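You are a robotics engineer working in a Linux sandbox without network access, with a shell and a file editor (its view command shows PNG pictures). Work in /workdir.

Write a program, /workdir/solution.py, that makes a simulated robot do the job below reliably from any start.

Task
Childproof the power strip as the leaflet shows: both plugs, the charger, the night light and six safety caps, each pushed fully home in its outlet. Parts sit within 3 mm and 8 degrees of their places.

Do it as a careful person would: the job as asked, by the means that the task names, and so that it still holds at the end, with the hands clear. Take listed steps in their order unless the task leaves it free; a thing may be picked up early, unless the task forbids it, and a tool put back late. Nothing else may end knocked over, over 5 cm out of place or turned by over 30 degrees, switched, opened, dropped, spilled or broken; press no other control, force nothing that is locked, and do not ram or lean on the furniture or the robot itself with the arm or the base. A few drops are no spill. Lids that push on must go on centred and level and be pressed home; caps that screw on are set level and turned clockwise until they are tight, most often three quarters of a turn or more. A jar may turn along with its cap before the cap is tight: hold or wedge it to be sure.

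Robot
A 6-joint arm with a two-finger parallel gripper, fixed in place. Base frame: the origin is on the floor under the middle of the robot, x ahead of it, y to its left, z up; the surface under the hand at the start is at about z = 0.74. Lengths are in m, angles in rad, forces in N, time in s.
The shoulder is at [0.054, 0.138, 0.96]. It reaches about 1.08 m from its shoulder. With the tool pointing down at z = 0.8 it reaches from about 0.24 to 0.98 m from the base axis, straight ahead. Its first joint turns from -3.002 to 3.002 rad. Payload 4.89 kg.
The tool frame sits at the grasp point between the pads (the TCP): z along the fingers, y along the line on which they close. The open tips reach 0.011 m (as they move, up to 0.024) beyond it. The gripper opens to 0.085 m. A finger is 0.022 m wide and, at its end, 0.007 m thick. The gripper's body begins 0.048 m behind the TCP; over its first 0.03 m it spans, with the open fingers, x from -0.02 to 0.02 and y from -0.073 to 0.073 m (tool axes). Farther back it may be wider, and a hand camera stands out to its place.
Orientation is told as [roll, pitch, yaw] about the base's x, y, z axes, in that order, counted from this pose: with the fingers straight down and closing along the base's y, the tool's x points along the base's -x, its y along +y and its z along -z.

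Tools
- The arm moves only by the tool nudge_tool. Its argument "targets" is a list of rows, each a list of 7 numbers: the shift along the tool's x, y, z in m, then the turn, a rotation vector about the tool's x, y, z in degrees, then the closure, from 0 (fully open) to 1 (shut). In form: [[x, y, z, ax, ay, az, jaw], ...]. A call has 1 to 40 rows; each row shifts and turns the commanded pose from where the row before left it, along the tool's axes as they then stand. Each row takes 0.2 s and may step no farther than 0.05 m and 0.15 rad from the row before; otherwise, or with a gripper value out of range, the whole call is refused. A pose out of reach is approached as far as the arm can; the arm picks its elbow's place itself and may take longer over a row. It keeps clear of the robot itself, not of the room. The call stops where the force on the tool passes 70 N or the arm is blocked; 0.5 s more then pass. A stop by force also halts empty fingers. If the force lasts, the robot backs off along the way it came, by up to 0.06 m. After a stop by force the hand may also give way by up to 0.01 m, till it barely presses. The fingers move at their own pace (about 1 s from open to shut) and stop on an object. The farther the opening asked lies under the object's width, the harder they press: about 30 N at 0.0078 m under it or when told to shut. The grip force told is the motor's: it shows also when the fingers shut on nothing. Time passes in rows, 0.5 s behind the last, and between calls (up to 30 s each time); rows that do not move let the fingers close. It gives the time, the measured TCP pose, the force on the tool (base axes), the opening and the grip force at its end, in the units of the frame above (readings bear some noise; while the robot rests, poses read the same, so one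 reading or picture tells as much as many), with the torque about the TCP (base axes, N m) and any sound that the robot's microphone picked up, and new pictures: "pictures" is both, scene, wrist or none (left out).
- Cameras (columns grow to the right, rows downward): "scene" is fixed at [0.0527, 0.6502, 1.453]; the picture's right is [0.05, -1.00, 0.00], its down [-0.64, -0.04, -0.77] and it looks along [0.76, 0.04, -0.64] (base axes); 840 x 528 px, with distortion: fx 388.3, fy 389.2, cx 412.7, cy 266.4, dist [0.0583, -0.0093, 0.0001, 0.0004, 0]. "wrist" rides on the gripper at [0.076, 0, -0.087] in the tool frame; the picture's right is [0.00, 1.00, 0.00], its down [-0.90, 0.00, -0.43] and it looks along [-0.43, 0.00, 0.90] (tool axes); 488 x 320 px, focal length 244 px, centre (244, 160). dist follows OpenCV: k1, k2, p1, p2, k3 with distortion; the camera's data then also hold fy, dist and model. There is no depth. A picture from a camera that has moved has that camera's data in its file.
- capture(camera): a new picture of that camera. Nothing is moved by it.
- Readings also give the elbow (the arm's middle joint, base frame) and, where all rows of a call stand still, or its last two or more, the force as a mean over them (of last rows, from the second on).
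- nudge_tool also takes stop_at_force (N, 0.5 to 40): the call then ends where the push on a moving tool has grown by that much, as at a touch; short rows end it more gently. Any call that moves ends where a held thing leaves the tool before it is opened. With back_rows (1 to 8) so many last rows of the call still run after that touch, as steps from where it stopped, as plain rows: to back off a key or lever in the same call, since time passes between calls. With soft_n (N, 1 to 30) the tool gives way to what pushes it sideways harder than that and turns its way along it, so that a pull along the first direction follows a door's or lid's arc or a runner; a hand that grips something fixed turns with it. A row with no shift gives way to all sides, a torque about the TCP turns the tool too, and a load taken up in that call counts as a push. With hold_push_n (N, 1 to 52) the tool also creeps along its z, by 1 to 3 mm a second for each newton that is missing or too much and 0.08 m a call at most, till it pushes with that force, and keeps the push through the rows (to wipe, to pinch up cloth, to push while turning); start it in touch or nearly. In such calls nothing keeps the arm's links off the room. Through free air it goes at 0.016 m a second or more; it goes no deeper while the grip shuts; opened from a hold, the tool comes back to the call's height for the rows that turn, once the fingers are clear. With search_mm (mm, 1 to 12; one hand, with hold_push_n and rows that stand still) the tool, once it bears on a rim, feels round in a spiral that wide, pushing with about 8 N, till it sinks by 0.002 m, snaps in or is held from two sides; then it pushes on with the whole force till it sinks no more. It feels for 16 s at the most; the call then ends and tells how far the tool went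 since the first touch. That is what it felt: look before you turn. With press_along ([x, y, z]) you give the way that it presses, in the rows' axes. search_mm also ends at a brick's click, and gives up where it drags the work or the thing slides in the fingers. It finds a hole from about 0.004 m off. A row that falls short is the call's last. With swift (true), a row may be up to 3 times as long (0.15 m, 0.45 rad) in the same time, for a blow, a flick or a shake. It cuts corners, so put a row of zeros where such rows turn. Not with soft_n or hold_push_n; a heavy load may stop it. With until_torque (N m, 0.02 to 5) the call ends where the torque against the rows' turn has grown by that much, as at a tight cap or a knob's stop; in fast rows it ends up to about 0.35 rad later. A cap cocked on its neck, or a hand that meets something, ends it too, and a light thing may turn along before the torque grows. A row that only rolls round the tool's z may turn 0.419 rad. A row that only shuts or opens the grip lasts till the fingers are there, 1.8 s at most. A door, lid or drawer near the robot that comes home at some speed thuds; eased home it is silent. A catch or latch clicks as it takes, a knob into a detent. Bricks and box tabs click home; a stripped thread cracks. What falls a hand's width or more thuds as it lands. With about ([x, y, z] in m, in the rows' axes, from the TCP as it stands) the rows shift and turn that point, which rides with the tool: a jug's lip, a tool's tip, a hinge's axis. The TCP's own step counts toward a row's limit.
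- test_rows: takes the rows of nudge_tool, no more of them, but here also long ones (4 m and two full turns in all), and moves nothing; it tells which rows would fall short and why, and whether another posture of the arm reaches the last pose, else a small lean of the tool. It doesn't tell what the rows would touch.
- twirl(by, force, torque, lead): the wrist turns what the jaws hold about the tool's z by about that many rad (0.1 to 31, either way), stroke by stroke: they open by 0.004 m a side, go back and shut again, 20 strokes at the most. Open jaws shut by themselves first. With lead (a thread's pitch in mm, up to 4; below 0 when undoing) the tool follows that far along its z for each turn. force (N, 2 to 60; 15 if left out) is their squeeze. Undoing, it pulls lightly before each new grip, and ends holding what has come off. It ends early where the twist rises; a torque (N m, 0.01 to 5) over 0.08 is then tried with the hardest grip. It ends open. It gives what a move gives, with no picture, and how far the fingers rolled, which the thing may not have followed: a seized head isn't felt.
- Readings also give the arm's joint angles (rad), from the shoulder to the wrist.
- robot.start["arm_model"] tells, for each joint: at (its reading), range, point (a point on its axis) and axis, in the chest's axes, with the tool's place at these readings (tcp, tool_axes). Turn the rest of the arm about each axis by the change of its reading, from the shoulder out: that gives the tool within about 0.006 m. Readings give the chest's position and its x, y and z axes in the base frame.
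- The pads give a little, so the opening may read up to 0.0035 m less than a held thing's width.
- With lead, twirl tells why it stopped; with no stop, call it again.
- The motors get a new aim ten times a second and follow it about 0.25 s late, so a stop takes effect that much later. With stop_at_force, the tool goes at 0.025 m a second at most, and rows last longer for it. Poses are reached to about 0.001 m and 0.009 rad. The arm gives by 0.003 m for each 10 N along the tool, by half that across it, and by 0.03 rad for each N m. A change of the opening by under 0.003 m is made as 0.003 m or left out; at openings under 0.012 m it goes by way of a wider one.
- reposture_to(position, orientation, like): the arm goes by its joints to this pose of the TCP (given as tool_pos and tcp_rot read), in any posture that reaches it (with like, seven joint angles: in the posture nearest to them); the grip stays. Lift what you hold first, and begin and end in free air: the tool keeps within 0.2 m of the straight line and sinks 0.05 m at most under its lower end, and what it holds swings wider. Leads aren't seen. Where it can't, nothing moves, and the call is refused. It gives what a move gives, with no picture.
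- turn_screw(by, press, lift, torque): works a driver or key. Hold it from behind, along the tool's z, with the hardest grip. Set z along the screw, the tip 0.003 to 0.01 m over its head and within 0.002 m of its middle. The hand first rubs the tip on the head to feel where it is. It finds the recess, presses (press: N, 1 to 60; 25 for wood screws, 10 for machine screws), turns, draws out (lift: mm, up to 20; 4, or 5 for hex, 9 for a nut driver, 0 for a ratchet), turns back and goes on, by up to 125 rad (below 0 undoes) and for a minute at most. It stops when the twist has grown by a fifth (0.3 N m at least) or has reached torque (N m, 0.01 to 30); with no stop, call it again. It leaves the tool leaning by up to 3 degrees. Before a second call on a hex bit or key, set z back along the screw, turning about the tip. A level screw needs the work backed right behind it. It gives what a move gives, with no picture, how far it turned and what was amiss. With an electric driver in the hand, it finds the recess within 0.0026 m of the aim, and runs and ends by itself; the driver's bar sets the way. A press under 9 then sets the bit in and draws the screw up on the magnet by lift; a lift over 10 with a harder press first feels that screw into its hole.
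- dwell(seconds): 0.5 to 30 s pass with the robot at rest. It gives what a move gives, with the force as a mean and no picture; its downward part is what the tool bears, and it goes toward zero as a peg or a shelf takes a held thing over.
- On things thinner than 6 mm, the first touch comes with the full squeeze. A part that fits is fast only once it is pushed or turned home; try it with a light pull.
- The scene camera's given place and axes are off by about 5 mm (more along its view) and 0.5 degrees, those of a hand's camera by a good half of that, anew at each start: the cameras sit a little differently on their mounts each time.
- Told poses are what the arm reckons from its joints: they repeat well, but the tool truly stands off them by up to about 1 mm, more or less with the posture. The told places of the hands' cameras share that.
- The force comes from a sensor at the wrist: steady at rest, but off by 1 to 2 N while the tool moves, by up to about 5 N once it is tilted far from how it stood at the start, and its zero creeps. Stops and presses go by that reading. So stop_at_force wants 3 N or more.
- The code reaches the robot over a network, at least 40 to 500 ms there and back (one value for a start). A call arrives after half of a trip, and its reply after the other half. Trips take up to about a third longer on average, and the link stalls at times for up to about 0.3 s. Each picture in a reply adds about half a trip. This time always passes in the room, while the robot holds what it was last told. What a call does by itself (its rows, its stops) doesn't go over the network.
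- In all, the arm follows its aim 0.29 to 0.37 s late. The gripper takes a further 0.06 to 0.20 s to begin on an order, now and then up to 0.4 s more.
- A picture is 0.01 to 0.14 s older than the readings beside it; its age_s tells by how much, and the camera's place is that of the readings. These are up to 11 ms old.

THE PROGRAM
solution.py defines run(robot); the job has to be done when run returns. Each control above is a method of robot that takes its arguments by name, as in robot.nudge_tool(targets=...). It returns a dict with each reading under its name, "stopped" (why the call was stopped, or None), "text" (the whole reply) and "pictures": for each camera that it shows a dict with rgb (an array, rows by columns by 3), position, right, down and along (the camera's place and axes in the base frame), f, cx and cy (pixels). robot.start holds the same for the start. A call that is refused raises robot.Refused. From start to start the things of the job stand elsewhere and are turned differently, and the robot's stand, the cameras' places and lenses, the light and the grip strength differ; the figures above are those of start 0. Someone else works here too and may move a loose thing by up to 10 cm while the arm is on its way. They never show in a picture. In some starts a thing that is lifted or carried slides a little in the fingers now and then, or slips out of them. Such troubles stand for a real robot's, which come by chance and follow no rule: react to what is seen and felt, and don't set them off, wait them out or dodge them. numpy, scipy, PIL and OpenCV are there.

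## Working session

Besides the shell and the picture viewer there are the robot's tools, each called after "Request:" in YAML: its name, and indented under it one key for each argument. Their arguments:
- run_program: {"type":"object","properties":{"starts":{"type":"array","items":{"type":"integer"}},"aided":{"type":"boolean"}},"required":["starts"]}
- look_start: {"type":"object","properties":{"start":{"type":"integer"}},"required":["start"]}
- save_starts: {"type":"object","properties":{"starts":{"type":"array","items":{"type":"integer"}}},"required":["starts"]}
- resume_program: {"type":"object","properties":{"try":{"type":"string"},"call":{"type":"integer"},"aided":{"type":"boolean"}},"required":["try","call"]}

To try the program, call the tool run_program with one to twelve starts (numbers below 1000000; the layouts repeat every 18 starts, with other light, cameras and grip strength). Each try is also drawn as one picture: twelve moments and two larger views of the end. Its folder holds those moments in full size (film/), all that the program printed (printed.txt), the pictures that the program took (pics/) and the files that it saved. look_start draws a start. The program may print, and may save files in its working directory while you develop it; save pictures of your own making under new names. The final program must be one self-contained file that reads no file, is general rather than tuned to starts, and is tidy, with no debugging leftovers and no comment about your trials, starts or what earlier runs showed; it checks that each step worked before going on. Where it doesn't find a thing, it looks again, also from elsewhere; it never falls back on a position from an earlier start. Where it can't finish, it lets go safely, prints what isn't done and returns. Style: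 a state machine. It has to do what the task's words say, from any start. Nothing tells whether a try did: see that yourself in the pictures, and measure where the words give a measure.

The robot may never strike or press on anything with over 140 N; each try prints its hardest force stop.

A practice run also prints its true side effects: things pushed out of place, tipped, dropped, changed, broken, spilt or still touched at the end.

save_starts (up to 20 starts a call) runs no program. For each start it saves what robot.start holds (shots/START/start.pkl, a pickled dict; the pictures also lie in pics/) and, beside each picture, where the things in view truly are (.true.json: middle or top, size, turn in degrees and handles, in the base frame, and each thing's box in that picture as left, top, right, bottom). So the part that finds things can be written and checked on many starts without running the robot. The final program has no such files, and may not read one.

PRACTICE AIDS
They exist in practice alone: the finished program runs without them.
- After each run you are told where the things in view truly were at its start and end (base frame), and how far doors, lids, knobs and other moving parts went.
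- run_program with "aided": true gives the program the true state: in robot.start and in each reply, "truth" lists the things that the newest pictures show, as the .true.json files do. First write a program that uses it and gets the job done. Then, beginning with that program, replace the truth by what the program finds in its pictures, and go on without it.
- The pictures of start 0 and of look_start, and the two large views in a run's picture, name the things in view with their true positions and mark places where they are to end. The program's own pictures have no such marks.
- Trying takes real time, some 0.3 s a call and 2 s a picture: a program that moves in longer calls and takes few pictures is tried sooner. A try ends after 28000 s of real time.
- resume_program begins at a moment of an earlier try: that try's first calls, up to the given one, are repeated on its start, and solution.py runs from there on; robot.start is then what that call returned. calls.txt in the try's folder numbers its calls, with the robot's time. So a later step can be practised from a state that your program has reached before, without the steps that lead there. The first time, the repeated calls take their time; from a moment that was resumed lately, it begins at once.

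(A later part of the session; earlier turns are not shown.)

```bash
cd /workdir; cat src/h_world.py src/i_grips.py
```

```text
# ---------------------------------------------------------------------------------- the map of the table

LEAFLET = [(("back", 1), "cap"), (("back", 2), "cap"), (("back", 3), "cap"),  # its steps, in their order
           (("front", 0), "cap"), (("front", 2), "cap"), (("front", 3), "cap"),
           (("front", 4), "night light"), (("front", 1), "charger"),
           (("back", 4), "pink plug"), (("back", 0), "teal plug")]
LEAFLET_SIZE, LEAFLET_LEAN = (0.42, 0.3), 27 * DEG
MAP, CELL = ((-0.8, 0.8), (-0.6, 0.5)), 0.004  # the mapped area, along and across the strip
MARKS = {  # how a kind of part shows from above: its colour, the height of that, and the least share of it round its middle
    "cap": ("white", 0.018, 0.52), "charger": ("black", 0.016, 0.75), "night light": ("yellow", 0.022, 0.45),
    "teal plug": ("teal", 0.011, 0.5), "pink plug": ("pink", 0.011, 0.5)}


@dataclass(eq=False)
class Part:
    """A loose part: its middle and, once it has been looked at closely, its pose."""
    kind: str
    place: np.ndarray
    share: float
    pose: np.ndarray = None
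    setbacks: int = 0
    tried: tuple = ()  # the places where it has been set down

    def solids(self):
        if self.pose is not None:
            return [(piece, self.pose) for piece in SHAPES[self.kind]]
        size = {"cap": (46, 46, 36), "charger": (56, 56, 34), "night light": (62, 62, 40)}.get(self.kind, (50, 50, 22))
        return [(Piece((0, 0, 0), size, 10), pose(p=self.place))]


class World:
    """What is known of the table and the things on it."""

    def __init__(self, kinematics, strip):
        self.kinematics, self.strip = kinematics, strip
        self.loose, self.home = [], {}
        self.walls, self.devices, self.table, self.room = [], [], None, None
        self.things = [(Piece((0, 0, 40), (3000, 3000, 140)), strip), (Piece((0, 320, 120), (900, 400, 300)), strip)]

    @property
    def floor(self):
        return self.strip[2, 3] - STRIP_HEIGHT

    def seat(self, outlet):
        return self.strip @ pose(p=OUTLETS[outlet])

    def device_for(self, outlet):
        """Where the device stands whose plug goes into this outlet; None if no device was seen."""
        return min(self.devices, key=lambda device: np.linalg.norm(device - self.seat(outlet)[:3, 3]), default=None)

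    def fittings(self):
        """The strip's switch and the parts that sit in its outlets."""
        return [(STRIP_SWITCH, self.strip)] + [(piece, self.seat(outlet)) for outlet, kind in self.home.items()
                                               for piece in SHAPES[kind] if piece.centre[2] > 0]

    def space(self, without=None):
        solids = [(piece, self.strip) for piece in [STRIP_BODY] + STRIP_TABS] + self.fittings() + self.things + self.walls
        return Space(self.kinematics, self.floor, solids + [s for part in self.loose if part is not without for s in part.solids()])

    def grid(self, height=0.0):
        return plane_grid(pose(self.frame[:3, :3], [*self.frame[:2, 3], self.floor + height]), *MAP, CELL)

    def cells(self, points):
        return (apply(inverse(self.frame), points)[..., :2] - np.array(MAP)[:, 0]) / CELL

    def box(self, cells, height, pad=0.0):
        """An upright box round these cells of the grid."""
        points = self.grid()[cells][:, :2].astype(np.float32)
        centre, size, angle = cv2.minAreaRect(points)
        piece = Piece((0, 0, height / MM / 2), np.r_[np.array(size) + CELL + 2 * pad, height] / MM, 2)
        return piece, pose(turn(Z * angle * DEG), [*centre, self.floor])

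    def mosaic(self, views, images, unknown, grid, least=1):
        """The mean of the pictures' values at the grid's points, and how far each is seen by the least number of them."""
        total, weight = np.zeros((2, *grid.shape[:2]), np.float32)
        for view, image, mask in zip(views, images, unknown):
            pixels = view.project(grid)
            known = sample((~mask).astype(np.float32), pixels, 0.0)
            total += known * sample(image, pixels)
            weight += known
        return total / np.maximum(weight, least), np.minimum(weight / least, 1)

    def map_table(self, views):
        """Find the table top, the walls that may stand round it, the leaflet and the other large things on it."""
        self.frame = self.strip
        grid = self.grid()
        wood = [view.colour("wood") * soft((view.colour("level") - 0.55) / 0.1) * ~view.colour("hand") for view in views]
        bare = np.max([sample(image, view.project(grid), 0.0) for view, image in zip(views, wood)], 0) > 0.25
        _, labels, stats, _ = cv2.connectedComponentsWithStats(cv2.morphologyEx(bare.astype(np.uint8), cv2.MORPH_CLOSE, disc(2)))
        top = np.zeros(bare.shape, np.uint8)
        paint(top, np.argwhere(labels == 1 + stats[1:, cv2.CC_STAT_AREA].argmax())[:, ::-1])
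        self.table = cv2.erode(top, disc(3), borderValue=0) > 0
        self.room = CELL * cv2.distanceTransform((bare & self.table).astype(np.uint8), cv2.DIST_L2, 5)
        self.walls = self.walls_round(*self.box(top > 0, 1.0))
        self.things, self.devices = self.find_leaflet(~bare & self.table), []
        hidden = [view.colour("hand") | view.cover([STRIP_BODY], self.strip, 2) for view in views]
        for piece, T in self.things:
            hidden = [mask | view.cover([piece], T, 2) for view, mask in zip(views, hidden)]
        holder, devices = [view.colour("blue") for view in views], [1 - image for image in wood]
        for images, height, pad in ((holder, 0.021, 0.0), (devices, 0.11, 0.006)):
            share, _ = self.mosaic(views, images, hidden, self.grid(0.02))
            cells = cv2.morphologyEx(((share > 0.55) & self.table).astype(np.uint8), cv2.MORPH_CLOSE, disc(2))
            count, labels = cv2.connectedComponents(cv2.morphologyEx(cells, cv2.MORPH_OPEN, disc(6)))
            for cells in (labels == number for number in range(1, count)):
                if cells.sum() * CELL ** 2 > 0.004:
                    piece, T = self.box(cells, height, pad)
                    self.things.append((piece, T))
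                    hidden = [mask | view.cover([piece], T, 3) for view, mask in zip(views, hidden)]
                    self.devices += [T[:3, 3]] * (images is devices)

    def walls_round(self, piece, T):
        """A wall is taken to stand at each side of the table but the one that the robot works from."""
        robot, walls = apply(inverse(T), self.kinematics.origin), []
        for axis, sign in itertools.product((0, 1), (-1, 1)):
            if sign * robot[axis] < piece.half[axis] - 0.3:
                out = sign * np.eye(3)[axis]
                walls.append((Piece(out * (piece.half[axis] / MM + 100), 4000 - 3800 * np.abs(out)), T))
        return walls

    def find_leaflet(self, taken):
        """The leaflet as a thick slab that leans back from the long straight foot which it turns to the robot."""
        width, height = LEAFLET_SIZE
        local, best = plane_grid(np.eye(4), (-0.26, 0.26), (-0.26, 0.26), CELL), (0.6, None)
        for yaw in np.arange(-60, 61) * DEG:
            u, v, _ = np.moveaxis(local @ turn(Z * yaw), -1, 0)
            inside = soft(np.minimum(width / 2 - np.abs(u), np.minimum(v, 0.1 - v)) / CELL)
            rim = soft(np.minimum(width / 2 + 0.02 - np.abs(u), np.minimum(v + 0.02, 0.1 - v)) / CELL) - inside
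            (x, y), score = peak(cv2.filter2D(taken.astype(np.float32), -1, inside / inside.sum() - rim / rim.sum()))
            if score > best[0]:
                best = (score, pose(turn(Z * yaw) @ self.frame[:3, :3], self.grid()[0, 0] + CELL * self.frame[:3, :3] @ [x, y, 0]))
        if best[1] is None:
            return []
        slab = Piece((0, 60, height / MM / 2), (width / MM + 12, 124, height / MM + 10))
        return [(slab, best[1] @ pose(turn(-X * LEAFLET_LEAN)))]

    def read_colours(self, view):
        """Mark the pixels where other things may have the parts' colours; on the strip, judge white and black by its grey."""
        body = view.cover([STRIP_BODY] + STRIP_TABS, self.strip, 1)
        faces = np.any([view.cover([Piece((0, -2.6, 0), (39, 36, 0.5))], self.seat(outlet), 1) for outlet in OUTLETS], 0)
        lettering = view.cover([Piece((162, 0, 0), (36, 110, 0.5))], self.strip)
        below = view.at_height(np.dstack(np.indices(view.shape)[::-1]), self.floor)
        beyond = sample(self.table.astype(np.float32), self.cells(below), 0.0) < 0.5
        view.hidden = beyond | view.colour("hand")
        for piece, T in [thing for thing in self.things if thing[0].half[2] > 0.02]:
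            view.hidden |= view.cover([piece], T, 2)
        view.unknown = view.hidden | faces | lettering | np.any([view.cover([piece], T, 2) for piece, T in self.fittings()], 0)
        light, grey = view.colour("light"), view.cover([Piece((18, 0, 0), (320, 116, 0.5))], self.strip) & ~view.unknown
        if grey.sum() > 50:
            ratio = light / np.median(light[grey])
            view.maps["white"][body] = (view.colour("plain") * soft((ratio - 1.25) / 0.15))[body]
            view.maps["black"][body] = soft((0.6 - ratio) / 0.1)[body]

    def support(self, points, reach=0.0):
        """The height of the top that a part at these points would lie on."""
        height = np.full(np.shape(points)[:-1], self.floor)
        for piece, T in [(STRIP_BODY, self.strip)] + [thing for thing in self.things if thing[0].half[2] < 0.02]:
            over = np.all(np.abs(apply(inverse(T), points) - piece.centre)[..., :2] < piece.half[:2] + reach, -1)
            height[over] = apply(T, piece.centre)[2] + piece.half[2]
        return height

    def spot_parts(self, views, around=None):
        """Renew the list of loose parts in the area that these pictures show, or in the part of it round a point.

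        Near by, a glare can look like a cap, so there a part has to show in two pictures.
        """
        for view in views:
            self.read_colours(view)
        ground = self.grid()
        ground[..., 2] = self.support(ground)
        area = self.table if around is None else np.linalg.norm(ground - around, axis=2) < 0.15
        found, kept = [], []
        for kind, (colour, height, least) in MARKS.items():
            grid = ground + Z * height
            images, unknown = [view.colour(colour) for view in views], [view.blind(colour) for view in views]
            share, known = self.mosaic(views, images, unknown, grid, 1 if around is None else 2)
            share, known = (cv2.GaussianBlur(image, (0, 0), 0.008 / CELL) for image in (share, known * area))
            unseen = [part for part in self.loose if part.kind == kind and sample(known, self.cells([[part.place]])) < 0.9]
            for cell in map(tuple, np.argwhere(area & (share > 0.6 * least) & (share == cv2.dilate(share, disc(6))))):
                near = (np.linalg.norm(grid - grid[cell], axis=2) < 0.02) * np.maximum(share - 0.5 * share[cell], 0)
                new = Part(kind, np.tensordot(near, grid, 2) / near.sum(), share[cell])
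                old = next((part for part in self.loose if part.kind == kind and np.linalg.norm((new.place - part.place)[:2]) < 0.022), new)
                if old.pose is None and old not in unseen:
                    old.place, old.share = new.place, max(new.share, (old.share + new.share) / 2)
                found += [old] * int(old is not new or new.share > least)
            found += unseen
        vacancies = [kind for outlet, kind in LEAFLET if outlet not in self.home]
        for part in sorted(found, key=lambda part: (part.kind != "night light", 0.05 * part.setbacks - part.share)):
            if part.kind in vacancies and all(np.linalg.norm(part.place - other.place) > (0.037 if other.kind == "night light" else 0.02)
                                              for other in kept):
                vacancies.remove(part.kind)
                kept.append(part)
        self.loose = kept


# ------------------------------------------------------------------------------------------------- grips

BACK_OFF = 0.03  # the hand comes to a grip, and leaves it, this far along its fingers
SPARE = 0.014  # the jaws come this much wider than the part
CORD = 0.52  # a plug goes this far from its device without pulling at it
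BEND = 10 * DEG  # a cord that is bent farther than this turns its plug once it is let go
LEAN = 18 * DEG  # a plug is righted until the fingers stand at this angle to it
TIGHT = 0.0003  # the least gap between the hand and the things round it
HOVER = 0.03  # a part is carried to this height over its seat


@dataclass
class Grip:
    """The tool's pose in the part's frame, the width held, the opening to come with and what the hold is worth."""
    tool: np.ndarray
    width: float
    opening: float
    merit: float
    square: bool = True


@dataclass
class Plan:
    """A grip and where it takes the part: into its seat, or to a place on the table that allows a better grip."""
    grip: Grip
    goal: np.ndarray
    final: bool
    upright: bool = True  # if not, the part has to be turned between the pads on its way


def backed(tool, distance=BACK_OFF):
    return tool @ pose(p=-Z * distance)


@functools.lru_cache(maxsize=None)
def holds_of(kind, axis, angle):
    """With the jaws closing along this axis of the part and the fingers at this angle to its z axis:
    the tool's axes, and for each good place of the finger tips that place, the width held and the merit."""
    y = np.eye(3)[axis]
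    z = turn(y * angle * DEG) @ -Z
    R = np.array([np.cross(y, z), y, z]).T
    grid = plane_grid(pose(R[:, [0, 2, 1]], SHAPES[kind][0].centre), (-0.05, 0.05), (-0.05, 0.05), MM)
    half = np.zeros(grid.shape[:2], np.float32)
    for piece in SHAPES[kind]:
        outside = np.clip(piece.distance(grid + y * piece.centre[axis]) + piece.radius, 0, 1)
        reach = abs(piece.centre[axis]) + piece.half[axis] - piece.radius + np.sqrt(np.clip(piece.radius ** 2 - outside ** 2, 0, 1))
        half = np.maximum(half, np.float32(np.where(outside <= piece.radius, reach, 0)))
    pad = {"anchor": (11, 30), "borderType": cv2.BORDER_CONSTANT}
    held = cv2.dilate(half, np.ones((31, 23), np.uint8), **pad)
    passed = cv2.dilate(half, np.ones((103, 27), np.uint8), anchor=(13, 100))
    holds = []
    for level in {abs(piece.centre[axis]) + piece.half[axis] for piece in SHAPES[kind] if piece.sharp}:
        touched = np.float32(half > level - 0.0013)
        area, moment = (cv2.boxFilter(image, -1, (23, 31), normalize=False, **pad)
                        for image in (touched, touched * np.float32(grid[..., 1 - axis])))
        good = (np.abs(held - level) < 0.0003) & (passed < level + 0.0013) & (area > 30) & (level > 0.004)
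        depth = (grid[good] - SHAPES[kind][0].centre) @ z
        merit = np.minimum(area[good] / 300, 1) + area[good] / 5000 - 40 * np.abs(moment[good] / area[good]) - 4 * np.abs(depth)
        holds.append(np.c_[grid[good], np.full(good.sum(), 2 * level), merit])
    return R, np.vstack(holds)


def grips_of(kind, floors, steepest=71 * DEG):
    """The best grips that keep the fingers off these floors: each the downward direction in the part's frame and a depth."""
    grips = []
    for axis, angle in itertools.product((0, 1), range(0, 360, 5)):
        y = np.eye(3)[axis]
        if any(down @ turn(y * angle * DEG) @ -Z < np.cos(steepest) or abs(down @ y) > 0.6 for down, _ in floors):
            continue
        R, holds = holds_of(kind, axis, angle)
        for down, depth in floors:
            lowest = holds[:, :3] @ down + 0.011 * abs(down @ R[:, 0]) + (holds[:, 3] / 2 + 0.012) * abs(down @ y)
            holds = holds[lowest < depth - 0.0025]
        if len(holds):
            *tip, width, merit = holds[holds[:, 4].argmax()]
            tool = pose(R, tip - tip_depth(width) * R[:, 2])
            grips += [Grip(tool @ pose(turn(Z * flip)), width, width + SPARE, merit) for flip in (0, np.pi)]
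    return grips


def floor_under(kind, T):
    down = -T[2, :3]
    return down, (corners_of(kind) @ down).max()


def skewed(kind, T, grips):
    """These grips turned about the vertical: enough to fetch a part which the hand can't meet squarely."""
    middle, result = SHAPES[kind][0].centre, []
    for grip, angle in itertools.product(grips, (-60, -45, -30, -15, 15, 30, 45, 60)):
        tool = turned(grip.tool, T[2, :3] * angle * DEG, middle)
        opening = 2 * np.abs((corners_of(kind) - middle) @ tool[:3, 1]).max() + 0.01
        result.append(Grip(tool, grip.width, min(opening, Arm.OPEN), grip.merit - 0.6 - abs(angle) / 40, False))
    return result


def squared(hold, grip, kind):
    """The part's pose in the tool frame once the pads have squared and centred it."""
    middle = apply(hold, SHAPES[kind][0].centre)
    hold = turned(hold, np.cross(hold[:3, :3] @ grip.tool[:3, 1], Y), middle)
    return shifted(hold, -Y * middle[1])


def lean_of(tool):
    """The angle between the fingers and the z axis of the frame that the tool's pose is given in."""
    return np.arccos(np.clip(-tool[..., 2, 2], -1, 1))


def blade_corner(grip):
    """The corner of the blades' tips on the side that the hand leans to, in the part's frame."""
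    return np.array([0, -np.sign(grip.tool[1, 2]) * 0.0032, -BLADE * MM])


def pivoted(kind, grip, lean):
    """The tool's poses in the part's frame as the part turns between the pads, until it has this angle to the fingers."""
    body, tools = SHAPES[kind][0], [grip.tool]
    side = body.centre + body.half * np.array(list(itertools.product([0], *2 * [np.linspace(-0.85, 0.85, 21)])))
    step = unit(np.cross(Z, grip.tool[:3, 2])) * (lean_of(grip.tool) - lean) / 16
    for _ in range(16):
        x, _, z = apply(inverse(tools[-1]), side).T
        pinched = soft(np.minimum(0.011 - np.abs(x), tip_depth(grip.width) - z) / MM) + 1e-6
        tools.append(turned(tools[-1], step, np.average(side, 0, pinched)))
    return tools


class Planner:
    """Chooses how to take a part to its outlet."""

    def __init__(self, world, part, outlet, here):
        self.world, self.part, self.kind, self.space = world, part, part.kind, world.space(without=part)
        self.seats = [turned(world.seat(outlet), Z * angle) for angle in (0, np.pi)]
        self.outlet, self.here, self.margin = outlet, here, 0.0
        self.device = world.device_for(outlet) if corded(part.kind) else None

    def strain(self, tools, opening, leave):
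        """The cost of these tool poses and of the poses that the hand leaves them by; infinite where it can't be."""
        tools = np.asarray(tools)
        away = tools @ pose(p=-Z * BACK_OFF) if leave == "back" else pose(p=Z * HOVER) @ tools
        checks = [(tools, opening), (away, opening)] + [(tools, opening - SPARE)] * (leave == "up")
        room, gap = np.min([self.space.clearance(*check) for check in checks], 0)
        cost = 0.4 * (lean_of(tools) / (45 * DEG)) ** 2
        cost += 60 * np.clip(0.008 - gap, 0, 1) + 4 * np.clip(0.1 - room, 0, 1)
        return np.where((room > 0.005) & (gap > (self.margin if leave == "back" else TIGHT)), cost, np.inf)

    def strains(self, grips, T, leave="back"):
        """The cost of each grip on the part at this pose."""
        cost, openings = np.zeros(len(grips)), np.round([grip.opening for grip in grips], 3)
        for opening in set(openings):
            cost[openings == opening] = self.strain([T @ g.tool for g, o in zip(grips, openings) if o == opening], opening, leave)
        return cost

    def travel(self, A, B):
        return 0.04 * np.abs(self.space.kinematics.solve(A)[0] - self.space.kinematics.solve(B)[0]).max(1)

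    def haul(self, A, B):
        """The cost of carrying the part between these tool poses; a wrist that goes the long way round loops a cord."""
        cost = self.travel(A, B)
        return cost + 5 * (corded(self.kind) & (cost > 0.04 * np.pi))

    def finals(self, T):
        """Grips that can set the part into its outlet after it lay as at T: cost, grip and seat, the best first."""
        grips = [grip for rise in (0.0, 0.011) for grip in grips_of(self.kind, [floor_under(self.kind, T), (-Z, -rise)])]
        options = [(cost - grip.merit, grip, seat) for seat in self.seats
                   for cost, grip in zip(1.5 * self.strains(grips, seat, "up"), grips) if np.isfinite(cost)]
        return sorted(options, key=lambda option: option[0])

    def direct(self, upright):
        """Plans that go to the outlet in one grip, with their costs."""
        T = self.part.pose
        finals = self.finals(T) if upright else self.levers(T)
        picks = self.strains([grip for _, grip, _ in finals], T)
        return [(cost + pick + self.travel(T @ grip.tool, self.here)[0] + self.haul(T @ grip.tool, seat @ grip.tool)[0],
                 Plan(grip, seat, True, upright)) for (cost, grip, seat), pick in zip(finals, picks) if np.isfinite(pick)]

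    def righting(self, grip):
        """How to turn a plug upright in this grip by pushing its blades against the strip's back wall.

        Gives the cost, the tool's poses along that stroke, the grip that it leaves and the seat; None if there is no room.
        """
        strip, tools, options = self.world.strip, pivoted(self.kind, grip, LEAN), []
        seat = max(self.seats, key=lambda seat: (seat @ grip.tool)[:3, 2] @ strip[:3, 1])
        righted, turning = replace(grip, tool=tools[-1]), lean_of(grip.tool) - LEAN
        give = 0.002 + 0.004 * turning
        for along, first, last in itertools.product((1, 0.75, 0.5, 0.25), (0.55, 0.8), (0, 8 * DEG)):
            stroke = []
            for s, tool in zip(np.linspace(0, 1, len(tools)), tools):
                T = turned(seat, -strip[:3, 0] * (last + (1 - s) * first * turning))
                wall = apply(strip, [along * OUTLETS[self.outlet][0], STRIP_BODY.half[1] - s * give, 0.003 * s - 0.012])
                stroke.append(shifted(T, wall - apply(T, blade_corner(grip))) @ tool)
            options.append((self.strain(stroke[::4], grip.opening, "up").mean() + 0.3 * (1 - along + first) - last, stroke))
        cost, stroke = min(options, key=lambda option: option[0])
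        cost += self.strains([righted], seat, "up")[0]
        return (cost, stroke, righted, seat) if np.isfinite(cost) else None

    def levers(self, T):
        """Grips in which a plug that lay as at T can be righted in the camera's sight: cost, grip and seat, the best first."""
        grips = grips_of(self.kind, [floor_under(self.kind, T), (-Z, -0.007)], 91 * DEG) if corded(self.kind) else []
        options = [(self.righting(grip), grip) for grip in grips if grip.tool[2, 0] < -0.55 and abs(grip.tool[0, 1]) > 0.9]
        return sorted([(way[0] + lean_of(grip.tool) - grip.merit, grip, way[3]) for way, grip in options if way], key=lambda option: option[0])

    def spots(self):
        """Free places on the table, the nearest first; a plug stays within its cord's reach."""
        world = self.world
        points = world.grid()[::7, ::7][world.room[::7, ::7] > 0.035]
        points = points[self.space.distance(points[:, None] + Z * 0.015, 0.03) > 0.025]
        if self.device is not None:
            points = points[np.linalg.norm(points - self.device, axis=1) < CORD]
        radius = np.linalg.norm((points - world.kinematics.origin)[:, :2], axis=1)
        return points[np.argsort(np.linalg.norm(points - self.part.place, axis=1) + 3 * np.clip(radius - 0.85, 0, 1))][:144]

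    def stagings(self, moves, places, finals):
        """For each of these first grips, the best of these places (24 headings at each spot) to take a final grip at."""
        T, found, points = self.part.pose, [], places[:, :3, 3]
        then = np.min([cost + self.strain(places @ grip.tool, grip.opening, "back") for cost, grip, _ in finals]
                      or [np.full(len(places), 2.0)], 0).reshape(-1, 24)
        then = (then + 0.4 * np.isinf([np.roll(then, 1, 1), np.roll(then, -1, 1)]).sum(0)).ravel()
        then += 2 * np.linalg.norm(points - T[:3, 3], axis=1)
        for tried in self.part.tried:
            then += 1.5 * (np.linalg.norm(points - tried, axis=1) < 0.04)
        if self.device is not None:
            cord = self.device - points
            then += 5 * np.clip(np.arccos(np.sum(unit(cord) * places[:, :3, 2], 1)) - BEND, 0, 3)
            then += 1.2 * (self.space.distance(points[:, None] + np.linspace(0, 0.7, 15)[:, None] * cord[:, None]) < 0.005)
        for pick, grip in moves:
            tools = places @ grip.tool
            cost = pick + then + self.strain(tools, grip.opening, "back") + 3 * self.haul(tools, T @ grip.tool)
            found += [(cost[i], Plan(grip, places[i], False)) for i in np.argsort(cost)[:2] if np.isfinite(cost[i])]
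        return found

    def staged(self, square):
        """Plans that first set the part down elsewhere or otherwise, with their costs."""
        T, plans, spots = self.part.pose, [], self.spots()
        rests = [rest @ pose(turn(Z * a)) for rest, rise in rests_of(self.kind) if rise > 0.0005 or self.kind == "cap" and rest[2, 2] > 0.99
                 for a in ((0, np.pi) if abs(rest[2, 2]) < 0.99 else (0,))]
        for rest in rests:
            grips = grips_of(self.kind, [floor_under(self.kind, T), floor_under(self.kind, rest)])
            if not square:
                grips = skewed(self.kind, T, grips) if rest[2, :3] @ T[2, :3] > 0.98 else []
            picks = self.strains(grips, T) - [grip.merit for grip in grips] + 0.5 * (rest[2, 2] > 0.99)
            moves = [(picks[i], grips[i]) for i in np.argsort(picks)[:8] if np.isfinite(picks[i])]
            finals = {}
            for option in (self.levers(rest) or self.finals(rest)) if moves else ():
                finals.setdefault(tuple(np.round(option[1].tool[:3, :3], 2).ravel()), option)
            finals = list(finals.values())[:16]
            if not moves or not finals and rest[2, 2] < T[2, 2] + 0.3:
                continue
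            for first in range(0, len(spots), 12):
                places = np.array([shifted(turned(rest, Z * yaw * DEG, (0, 0, 0)), spot)
                                   for spot in spots[first:first + 12] for yaw in range(0, 360, 15)])
                found = self.stagings(moves, places, finals)
                plans += found
                if found and self.device is None:
                    break
        return plans

    def workable(self, plan):
        """Whether there are ways to the grip and on to the goal."""
        grip, start = plan.grip, self.part.pose @ plan.grip.tool
        load = apply(inverse(grip.tool), corners_of(self.kind))
        end = plan.goal @ grip.tool if plan.upright else self.righting(grip)[1][0]
        return bool(self.world.space().way(self.here, backed(start), grip.opening)
                    and self.space.way(start, shifted(end, Z * HOVER), grip.width, load))

    def choose(self):
        """The best workable plan, or a roomier or later one if the part has let the robot down; None if there is none."""
        setbacks = self.part.setbacks
        for self.margin in (0.002 + 0.001 * min(setbacks, 3), TIGHT):
            for make, plain in itertools.product((self.direct, self.staged), (True, False)):
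                plans = [plan for _, plan in sorted(make(plain), key=lambda option: option[0])]
                workable = list(itertools.islice(filter(self.workable, plans[:12]), setbacks // 2 + 1))
                if workable:
                    return workable[-1]
        return None
```

```bash
cd /workdir; cat src/k_job.py
```

```text
# ----------------------------------------------------------------------------------------------- the job

TABLE_HEIGHT = 0.74
OVERVIEW = [(0, -0.04), (-0.3, -0.17), (-0.33, 0.12), (0, 0.1), (0.33, 0.1), (0.3, -0.17), (0, -0.2)]
OUTSKIRTS = [(-0.5, -0.3), (-0.5, 0.15), (-0.15, 0.15), (0.15, 0.15), (0.5, 0.1), (0.5, -0.3), (0, -0.35)]
BEHIND = 0.1  # a plug is led along this line behind the strip
MOST_SETBACKS = 4
State = enum.Enum("State", "FIND_STRIP SURVEY CALIBRATE CHOOSE SEARCH LOCATE PLAN PICK PUT_DOWN LEAD RIGHT CARRY INSERT PRESS "
                           "RECOVER LOOK_ROUND INSPECT PARK DONE")


class Job:
    """Each state is a method of the same name, which gives the next state or raises Trouble."""

    def __init__(self, robot):
        self.arm, self.kinematics = Arm(robot), Kinematics(robot.start)
        self.first_scene = View(robot.start["pictures"]["scene"], Mount())
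        self.world = self.outlet = self.part = self.plan_in_hand = None
        self.setbacks = {outlet: 0 for outlet in [None, *OUTLETS]}
        self.views, self.trail, self.calibrated = [], [], False  # trail: where a part was picked, and led
        self.searches = self.stagings = self.inspections = 0

    def run(self):
        state = State.FIND_STRIP
        for _ in range(1500):
            try:
                state = getattr(self, state.name.lower())()
            except Trouble as trouble:
                print(f"{state.name.lower()}: {trouble}")
                self.setbacks[self.outlet] += 1
                state = State.DONE if state is State.PARK else State.PARK if self.setbacks[None] > MOST_SETBACKS else State.RECOVER
            if state is State.DONE:
                break
        missing = [f"{kind} in the {row} row, outlet {column + 1}" for (row, column), kind in LEAFLET
                   if self.world is None or (row, column) not in self.world.home]
        print("Not done: " + "; ".join(missing) if missing else "All ten outlets are filled as the leaflet shows.")

    # ------------------------------------------------------------------------------- moving and looking

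    @property
    def kind(self):
        return dict(LEAFLET)[self.outlet]

    def go(self, goals):
        """Go to the first of these tool poses to which there is a way."""
        arm, held = self.arm, self.arm.hold is not None
        space = self.world.space(without=self.part if held else None)
        load = apply(self.arm.hold, corners_of(self.kind)) if held else None
        for goal in goals[:12]:
            way = space.way(arm.aim, goal, arm.width if held else arm.opening, load)
            if way:
                return arm.travel(way)
        raise NoWay("there is no clear way")

    def set_fingers(self, opening):
        """Set the empty fingers to this opening, where they have the room for it."""
        arm, space = self.arm, self.world.space()
        if abs(opening - arm.opening) < 0.003:
            return
        if min(space.clearance(arm.aim, width)[1][0] for width in (opening, arm.opening)) < 0.012 or arm.aim[2, 3] < self.world.floor + 0.05:
            self.go([space.over(arm.aim, self.world.floor + height) for height in (0.125, 0.16, 0.1, 0.2)])
        arm.set_opening(opening)

    def picture(self):
        view = self.arm.picture()
        self.world.read_colours(view)
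        return view

    def look(self, target, distance, cost):
        self.set_fingers(Arm.OPEN)
        self.go(self.world.space().viewpoints(target, distance, self.arm.aim, cost))
        return self.arm.picture()

    def look_down(self, spots, distance=0.42):
        """Pictures from high over these spots, given along and across the strip; those out of reach are left out."""
        strip, views = self.world.strip, []

        def cost(sight, axes):
            return 5 * (1 + sight[:, 2]) + 0.8 * np.linalg.norm(unit(axes[:, :, 1] * [1, 1, 0]) + strip[:3, 0], axis=1)

        for u, v in spots:
            with contextlib.suppress(NoWay):
                views.append(self.look(apply(strip, [u, v, -STRIP_HEIGHT]), distance, cost))
        return views

    def look_closely(self, target, earlier=(), distance=0.185):
        """A picture from near by, from a side that the earlier ones weren't taken from."""
        def cost(sight, axes):
            alike = [np.clip(55 * DEG - np.arccos(np.clip(sight @ unit(target - view.eye), -1, 1)), 0, 2) for view in earlier]
            return 3 * np.abs(sight[:, 2] + 0.85) + 2.5 * np.sum(alike, 0)

        view = self.look(target, distance, cost)
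        self.world.read_colours(view)
        return view

    def fingertip_poses(self, point, opening, yaws):
        """Tool poses that bring the finger tips to this point from above, the best first."""
        space, poses = self.world.space(), []
        for yaw, pitch in itertools.product(yaws, range(-40, 41, 5)):
            T = pose(tool_axes(yaw, pitch * DEG))
            poses.append(shifted(T, point - lowest_tip(T, opening)))
        poses = np.array(poses)
        room, gap = np.min([space.clearance(pose(p=Z * rise) @ poses, opening) for rise in (0.003, 0.02)], 0)
        travel = np.abs(self.kinematics.solve(poses)[0] - self.kinematics.solve(self.arm.aim)[0]).max(1)
        cost = 3 * lean_of(poses) + 0.1 * travel + 4 * np.clip(0.1 - room, 0, 1)
        return [poses[i] for i in np.argsort(cost) if room[i] > 0.01 and gap[i] > 0.0005]

    def touch(self, point, opening, yaws=np.arange(24) * 15 * DEG, coming=0.0):
        """Set the finger tips down on what should lie at this point; gives how much higher it lies.

        They may come with a wider opening, which they keep until they are just over it.
        """
        self.set_fingers(max(coming, opening))
        self.go([shifted(T, Z * 0.014) for T in self.fingertip_poses(point, opening, yaws)])
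        self.arm.set_opening(opening)
        self.arm.settle()
        if not self.arm.feel_down(0.02, 4):
            raise Trouble("the finger tips met nothing")
        return self.height_under_tips() - point[2]

    def height_under_tips(self):
        self.arm.push_down(5, 5)
        return lowest_tip(self.arm.tool, self.arm.width)[2]

    def holding(self):
        return self.arm.hold is not None and self.arm.width > self.plan_in_hand.grip.width - 0.006

    def let_go(self):
        """Open a little and draw the fingers back."""
        arm = self.arm
        arm.set_opening(min(max(arm.width + SPARE, self.plan_in_hand.grip.opening), Arm.OPEN))
        self.arm.hold = None
        arm.travel(between(arm.aim, backed(arm.aim), 0.01))

    def seated(self, outlet, kind, view):
        """Whether the picture shows this kind of part upright in the outlet."""
        seat = self.world.seat(outlet)
        if find_outlet(view, self.world.strip, OUTLETS[outlet], 0.003)[1] > 0.9:
            return False
        tops = apply(seat, [[x, y, top_of(kind) - 0.002] for x in (-0.008, 0.008) for y in (-0.003, 0.003)])
        return sample(view.colour(SHAPES[kind][0].colour), view.project(tops)[None], 0.0).mean() > 0.4

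    # ------------------------------------------------------------------------------------ getting ready

    def find_strip(self):
        top = TABLE_HEIGHT + STRIP_HEIGHT
        strip = find_strip(self.first_scene if self.setbacks[None] == 0 else self.arm.scene(), top)
        high = Space(self.kinematics, TABLE_HEIGHT, [(Piece((0, 0, 0), (4000, 4000, 600)), pose(p=Z * TABLE_HEIGHT))])
        for angle in np.array([0, 35, 70, -35, -70]) * DEG:
            if strip is None:
                way = high.way(self.arm.aim, pose(tool_axes(angle + np.pi, 0), 0.62 * heading(angle) + Z * (top + 0.36)), Arm.OPEN)
                if way:
                    self.arm.travel(way)
                    strip = find_strip(self.arm.picture(), top)
        if strip is None:
            raise Trouble("the power strip isn't to be seen")
        self.world = World(self.kinematics, strip)
        return State.SURVEY

    def survey(self):
        world, mount = self.world, self.arm.mount
        self.views = self.look_down(OVERVIEW)
        found = (find_strip(view, world.strip[2, 3], world.strip[:3, 3], 0.3) for view in self.views)
        strip, misfit = next((strip for strip in found if strip is not None), None), np.inf
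        if strip is not None:
            strip, misfit = calibrate(self.views, strip, mount, world.strip[2, 3], 0.01)
        if misfit > 1.5:
            self.world = None
            raise Trouble("the hand camera doesn't show the outlets where they should be")
        world.strip = strip
        balance_white(self.views, strip, mount)
        for view in self.views:
            view.refresh()
        world.map_table(self.views)
        world.spot_parts(self.views)
        return State.CALIBRATE

    def calibrate(self):
        """Feel how high the strip's top lies, and fit the camera's mount to near pictures from all round."""
        world, views = self.world, list(self.views)
        for angle in np.arange(4) * np.pi / 2 + bearing(world.strip[:3, 0]):
            def cost(sight, axes, angle=angle):
                return np.linalg.norm(axes[:, :, 1] - heading(angle), axis=1) + 3 * np.abs(sight[:, 2] + 0.9)

            views.append(self.look(world.strip[:3, 3], 0.2, cost))
        point = apply(world.strip, [-0.028, 0, 0])
        top = point[2] + self.touch(point, 0.0)
        self.arm.shift(Z * 0.02)
        world.strip, misfit = calibrate(views, world.strip, self.arm.mount, top, 0.0001)
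        if misfit > 1.5 or abs(top - point[2]) > 0.006:
            raise Trouble("touch and pictures don't agree on the strip")
        self.calibrated = True
        return State.CHOOSE

    # ------------------------------------------------------------------------------- one part after another

    def choose(self):
        world = self.world
        outlet = next((o for o, _ in LEAFLET if o not in world.home and self.setbacks[o] <= MOST_SETBACKS), None)
        if outlet != self.outlet:
            self.outlet, self.searches, self.stagings = outlet, 0, 0
        if outlet is None:
            return State.INSPECT
        parts = [part for part in world.loose if part.kind == self.kind]
        if not parts or min(part.setbacks for part in parts) > 2 + self.searches:
            return State.SEARCH
        seat = world.seat(outlet)[:3, 3]
        self.part = min(parts, key=lambda p: 0.3 * p.setbacks + 2 * max(0.8 - p.share, 0) + np.linalg.norm(p.place - seat))
        return State.LOCATE

    def search(self):
        self.searches += 1
        self.world.spot_parts(self.look_down(OVERVIEW if self.searches % 2 else OUTSKIRTS))
        if self.searches > 2 and not any(part.kind == self.kind for part in self.world.loose):
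            self.setbacks[self.outlet] += 2
            raise Trouble(f"no {self.kind} is to be seen")
        return State.CHOOSE

    def locate(self):
        world, part, views = self.world, self.part, []
        part.pose = None
        views.append(self.look_closely(part.place))
        for least in (0.6, 0.5, 0.4):
            views.append(self.look_closely(part.place, views))
            world.spot_parts(views, part.place)
            if part not in world.loose:
                return State.CHOOSE
            levels = {float(world.support(part.place, reach)) for reach in (-0.015, 0.015)}
            T, share = recognise(views, part.kind, part.place, levels)
            if share > least:
                part.pose, part.place = T, apply(T, SHAPES[part.kind][0].centre)
                return State.PLAN
        raise Trouble(f"can't make out how the {part.kind} lies")

    def plan(self):
        self.plan_in_hand = Planner(self.world, self.part, self.outlet, self.arm.aim).choose()
        if self.plan_in_hand is None or self.stagings > 8:
            raise Trouble(f"no grip is found on the {self.kind}")
        return State.PICK

    def pick(self):
        arm, part, grip = self.arm, self.part, self.plan_in_hand.grip
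        self.set_fingers(grip.opening)
        self.go([backed(part.pose @ grip.tool)])
        view = self.picture()
        T, share = refine([view], SHAPES[part.kind], part.pose, part.pose, level_prior(0.004, 0.1))
        across = np.linalg.norm(np.cross(apply(T, SHAPES[part.kind][0].centre) - part.place, unit(part.place - view.eye)))
        if (share < 0.3 or across > 0.003 or apart(T, part.pose)[1] > 7 * DEG) and part.setbacks % 2 == 0:
            raise Trouble(f"the {part.kind} isn't where it was")
        arm.follow(between(arm.aim, part.pose @ grip.tool, 0.005), stop_at_force=8)
        if arm.stopped:
            raise Trouble(f"the fingers met something on the way to the {part.kind}")
        arm.settle()
        arm.set_opening(max(grip.width - 0.011, 0.0))
        self.trail = [arm.aim]
        self.arm.hold = squared(inverse(arm.tool) @ part.pose, grip, part.kind) if grip.square else inverse(grip.tool)
        if not grip.width - 0.0045 < arm.width < (grip.width + 0.003 if grip.square else grip.opening - 0.003):
            trouble = Trouble(f"the fingers shut to {arm.width / MM:.0f} mm, which isn't the {part.kind}'s width")
            self.let_go()
            raise trouble
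        if not self.plan_in_hand.final:
            return State.PUT_DOWN
        return State.LEAD if corded(part.kind) else State.CARRY

    def set_down(self, tool):
        """Lower the held part on to the table, which it should meet with the tool at this pose."""
        arm = self.arm
        under = self.world.floor - apply(tool @ self.arm.hold, corners_of(self.kind))[:, 2].min()
        self.go([shifted(tool, Z * (0.012 + max(under, 0)))])
        if arm.feel_down(0.0135, 4):
            arm.push_down(1.5, 3)
        self.part.pose, self.part.place = None, apply(arm.tool @ self.arm.hold, SHAPES[self.kind][0].centre)

    def put_down(self):
        part, plan = self.part, self.plan_in_hand
        self.stagings += 1
        self.set_down(plan.goal @ inverse(self.arm.hold))
        part.tried += (plan.goal[:3, 3],)
        self.let_go()
        return State.LOCATE

    def lead_by(self, u, v):
        """Take a plug to this place along and across the strip, if the arm gets there; it leans back as far as its reach demands."""
        plan, point = self.plan_in_hand, apply(self.world.strip, [u, v, 0.06])
        T = pose((plan.goal @ plan.grip.tool)[:3, :3], point)
        upright = turned(T, unit(np.cross(T[:3, 2], -Z)) * lean_of(T))
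        axis = np.cross(unit((point - self.kinematics.origin) * [1, 1, 0]), Z)
        tools = [turned(upright, axis * lean * DEG) for lean in range(20, 61, 10)]
        with contextlib.suppress(NoWay):
            self.go([T for T, room in zip(tools, self.kinematics.solve(tools)[1]) if room > 0.02])
            self.trail.append(self.arm.aim)

    def lead(self):
        """Take a plug round the end of the strip, so that its cord isn't laid over the outlets."""
        u, v, _ = apply(inverse(self.world.strip), self.arm.tool[:3, 3])
        end = STRIP_BODY.centre[0] + np.sign(OUTLETS[self.outlet][0]) * (STRIP_BODY.half[0] + 0.06)
        if v < STRIP_BODY.half[1]:
            if abs(u) < abs(end):
                self.lead_by(end, v)
            self.lead_by(end, BEHIND)
        return State.CARRY if self.plan_in_hand.upright else State.RIGHT

    def right(self):
        """Turn a plug upright between the pads: its blades are pushed against the strip's back wall."""
        arm, plan, back = self.arm, self.plan_in_hand, self.world.strip[:3, 1]
        planner = Planner(self.world, self.part, self.outlet, arm.aim)
        for _ in range(3):
            way = planner.righting(plan.grip)
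            if way is None:
                break
            _, stroke, righted, plan.goal = way
            self.go([shifted(stroke[0], 0.006 * back)])
            arm.follow(between(arm.aim, stroke[0]) + stroke[1:], stop_at_force=40)
            arm.shift(0.01 * back)
            arm.shift(0.03 * Z)
            arm.hold = inverse(righted.tool)
            self.go([shifted(plan.goal, Z * HOVER) @ righted.tool])
            T, share = fit_held_plug(self.picture(), SHAPES[self.kind], arm.tool @ arm.hold, blade_corner(righted))
            if share < 0.35 or lean_of(inverse(T) @ arm.tool) > LEAN + 22 * DEG or not self.holding():
                break
            self.arm.hold = inverse(arm.tool) @ T
            plan.grip = replace(plan.grip, tool=inverse(self.arm.hold))
            if lean_of(plan.grip.tool) < LEAN + 9 * DEG and np.isfinite(planner.strains([plan.grip], plan.goal, "up")[0]):
                return State.CARRY
        raise Trouble(f"the {self.kind} can't be turned upright")

    def cord_in_the_way(self):
        """Bring a plug behind its outlet and look whether its cord lies there."""
        plan, strip = self.plan_in_hand, self.world.strip
        with contextlib.suppress(NoWay):
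            self.go([shifted(plan.goal, Z * HOVER + back * strip[:3, 1]) @ inverse(self.arm.hold) for back in (0.05, 0.035, 0.02)])
        view = self.picture()
        cord = view.colour(SHAPES[self.kind][0].colour) * ~view.cover(SHAPES[self.kind], self.arm.tool @ self.arm.hold, 5)
        face = plane_grid(plan.goal, (-0.015, 0.015), (-0.012, 0.012), MM)
        return sample(np.float32(cord), view.project(face), 0.0).mean() > 0.03

    def draw_cord(self):
        """Draw a plug's cord out straight behind the strip, and come back."""
        device, outlet = self.world.device_for(self.outlet), OUTLETS[self.outlet]
        if device is not None:
            u, v, _ = apply(inverse(self.world.strip), device)
            self.lead_by(u - np.sign(outlet[0]) * np.sqrt(max((CORD - 0.05) ** 2 - (v - BEHIND) ** 2, 0)), BEHIND)
            self.lead_by(outlet[0], BEHIND)

    def carry(self):
        if corded(self.kind) and (self.cord_in_the_way() or self.part.setbacks > 0):
            self.draw_cord()
        self.go([shifted(self.plan_in_hand.goal, Z * HOVER) @ inverse(self.arm.hold)])
        if not self.holding():
            raise Trouble(f"the {self.kind} has left the fingers")
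        return State.INSERT

    def proud(self):
        """How far the held part stands over its seat."""
        return (self.arm.tool @ self.arm.hold)[2, 3] - self.plan_in_hand.goal[2, 3]

    def insert(self):
        arm, seat = self.arm, self.plan_in_hand.goal
        arm.follow(between(arm.aim, shifted(seat, Z * (BLADE + 2.5) * MM) @ inverse(self.arm.hold), 0.006), stop_at_force=6)
        arm.settle()
        arm.heard = ""
        arm.push_down(9, 3, search_mm=4)
        if self.proud() > 0.011 or not self.holding():
            raise Trouble(f"the {self.kind}'s blades don't find the slots")
        arm.push_down(22, 6)
        arm.push_down(2, 5)
        home = "snap" in arm.heard and abs(self.proud()) < 0.003
        self.part.pose, self.part.place = seat, apply(seat, SHAPES[self.kind][0].centre)
        self.let_go()
        return self.finish_part() if home and corded(self.kind) else State.PRESS

    def press(self):
        """Press the part home with the finger tips; on a plug they stand either side of the cord."""
        arm, seat = self.arm, self.world.seat(self.outlet)
        point = apply(seat, Z * top_of(self.kind))
        if corded(self.kind):
            proud = self.touch(point, 0.013, bearing(seat[:3, 1]) + np.array([0, np.pi]), coming=0.04)
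        else:
            proud = self.touch(point, 0.0)
        for force in (15, 24, 33, 42, 50):
            if proud > 0.012 or force > 33 and (proud < 0.0012 or "snap" in arm.heard):
                break
            arm.push_down(force, 5)
            if force > 24:
                proud = self.height_under_tips() - point[2]
        if corded(self.kind):
            arm.follow([shifted(arm.aim, Z * 0.004)])
            arm.set_opening(0.03)
        arm.shift(Z * 0.02)
        if not (abs(proud) < 0.0012 or "snap" in arm.heard and abs(proud) < 0.005):
            raise Trouble(f"the {self.kind} stands {proud / MM:.1f} mm proud")
        return self.finish_part()

    def finish_part(self):
        self.world.loose = [part for part in self.world.loose if part is not self.part]
        self.world.home[self.outlet], self.part = self.kind, None
        return State.CHOOSE

    def recover(self):
        """Put back what the hand still holds, by the way that it came, or note where it was lost."""
        arm, part = self.arm, self.part
        if self.world is None:
            return State.FIND_STRIP
        if part is None:
            return State.CHOOSE if self.calibrated else State.SURVEY
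        part.setbacks += 1
        if self.holding():
            while len(self.trail) > 1:
                self.go([self.trail.pop()])
            if self.trail:
                self.set_down(self.trail.pop())
            else:
                arm.feel_down(0.15, 4)
            self.let_go()
        elif arm.hold is not None:
            place = apply(arm.tool @ arm.hold, SHAPES[self.kind][0].centre)
            arm.hold, part.pose, part.place = None, None, np.r_[place[:2], self.world.support(place) + 0.015]
        return State.LOOK_ROUND

    def look_round(self):
        """See where the part has got to."""
        part, views = self.part, []
        for _ in range(3):
            views.append(self.look_closely(part.place, views, 0.27))
        part.pose = None
        self.world.spot_parts(views, part.place)
        return State.CHOOSE

    def inspect(self):
        """Look at every outlet; a part that doesn't show in its place is felt for, and put in again if need be."""
        world = self.world
        self.inspections += 1
        if self.inspections > 2:
            return State.PARK
        views = self.look_down([(-0.06, 0), (0.06, 0)], 0.25)
        for outlet, kind in world.home.items():
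            if not any(self.seated(outlet, kind, view) for view in views):
                del world.home[outlet]
                self.outlet, self.arm.heard = outlet, ""
                return State.PRESS
        return State.PARK

    def park(self):
        arm = self.arm
        if self.world is not None:
            self.set_fingers(Arm.OPEN)
            front = apply(self.world.strip, [0, -0.25, 0.22])
            self.go([pose(tool_axes(yaw), front) for yaw in bearing(-arm.aim[:3, 0]) + np.arange(8) * np.pi / 4])
        return State.DONE


def run(robot):
    Job(robot).run()
```

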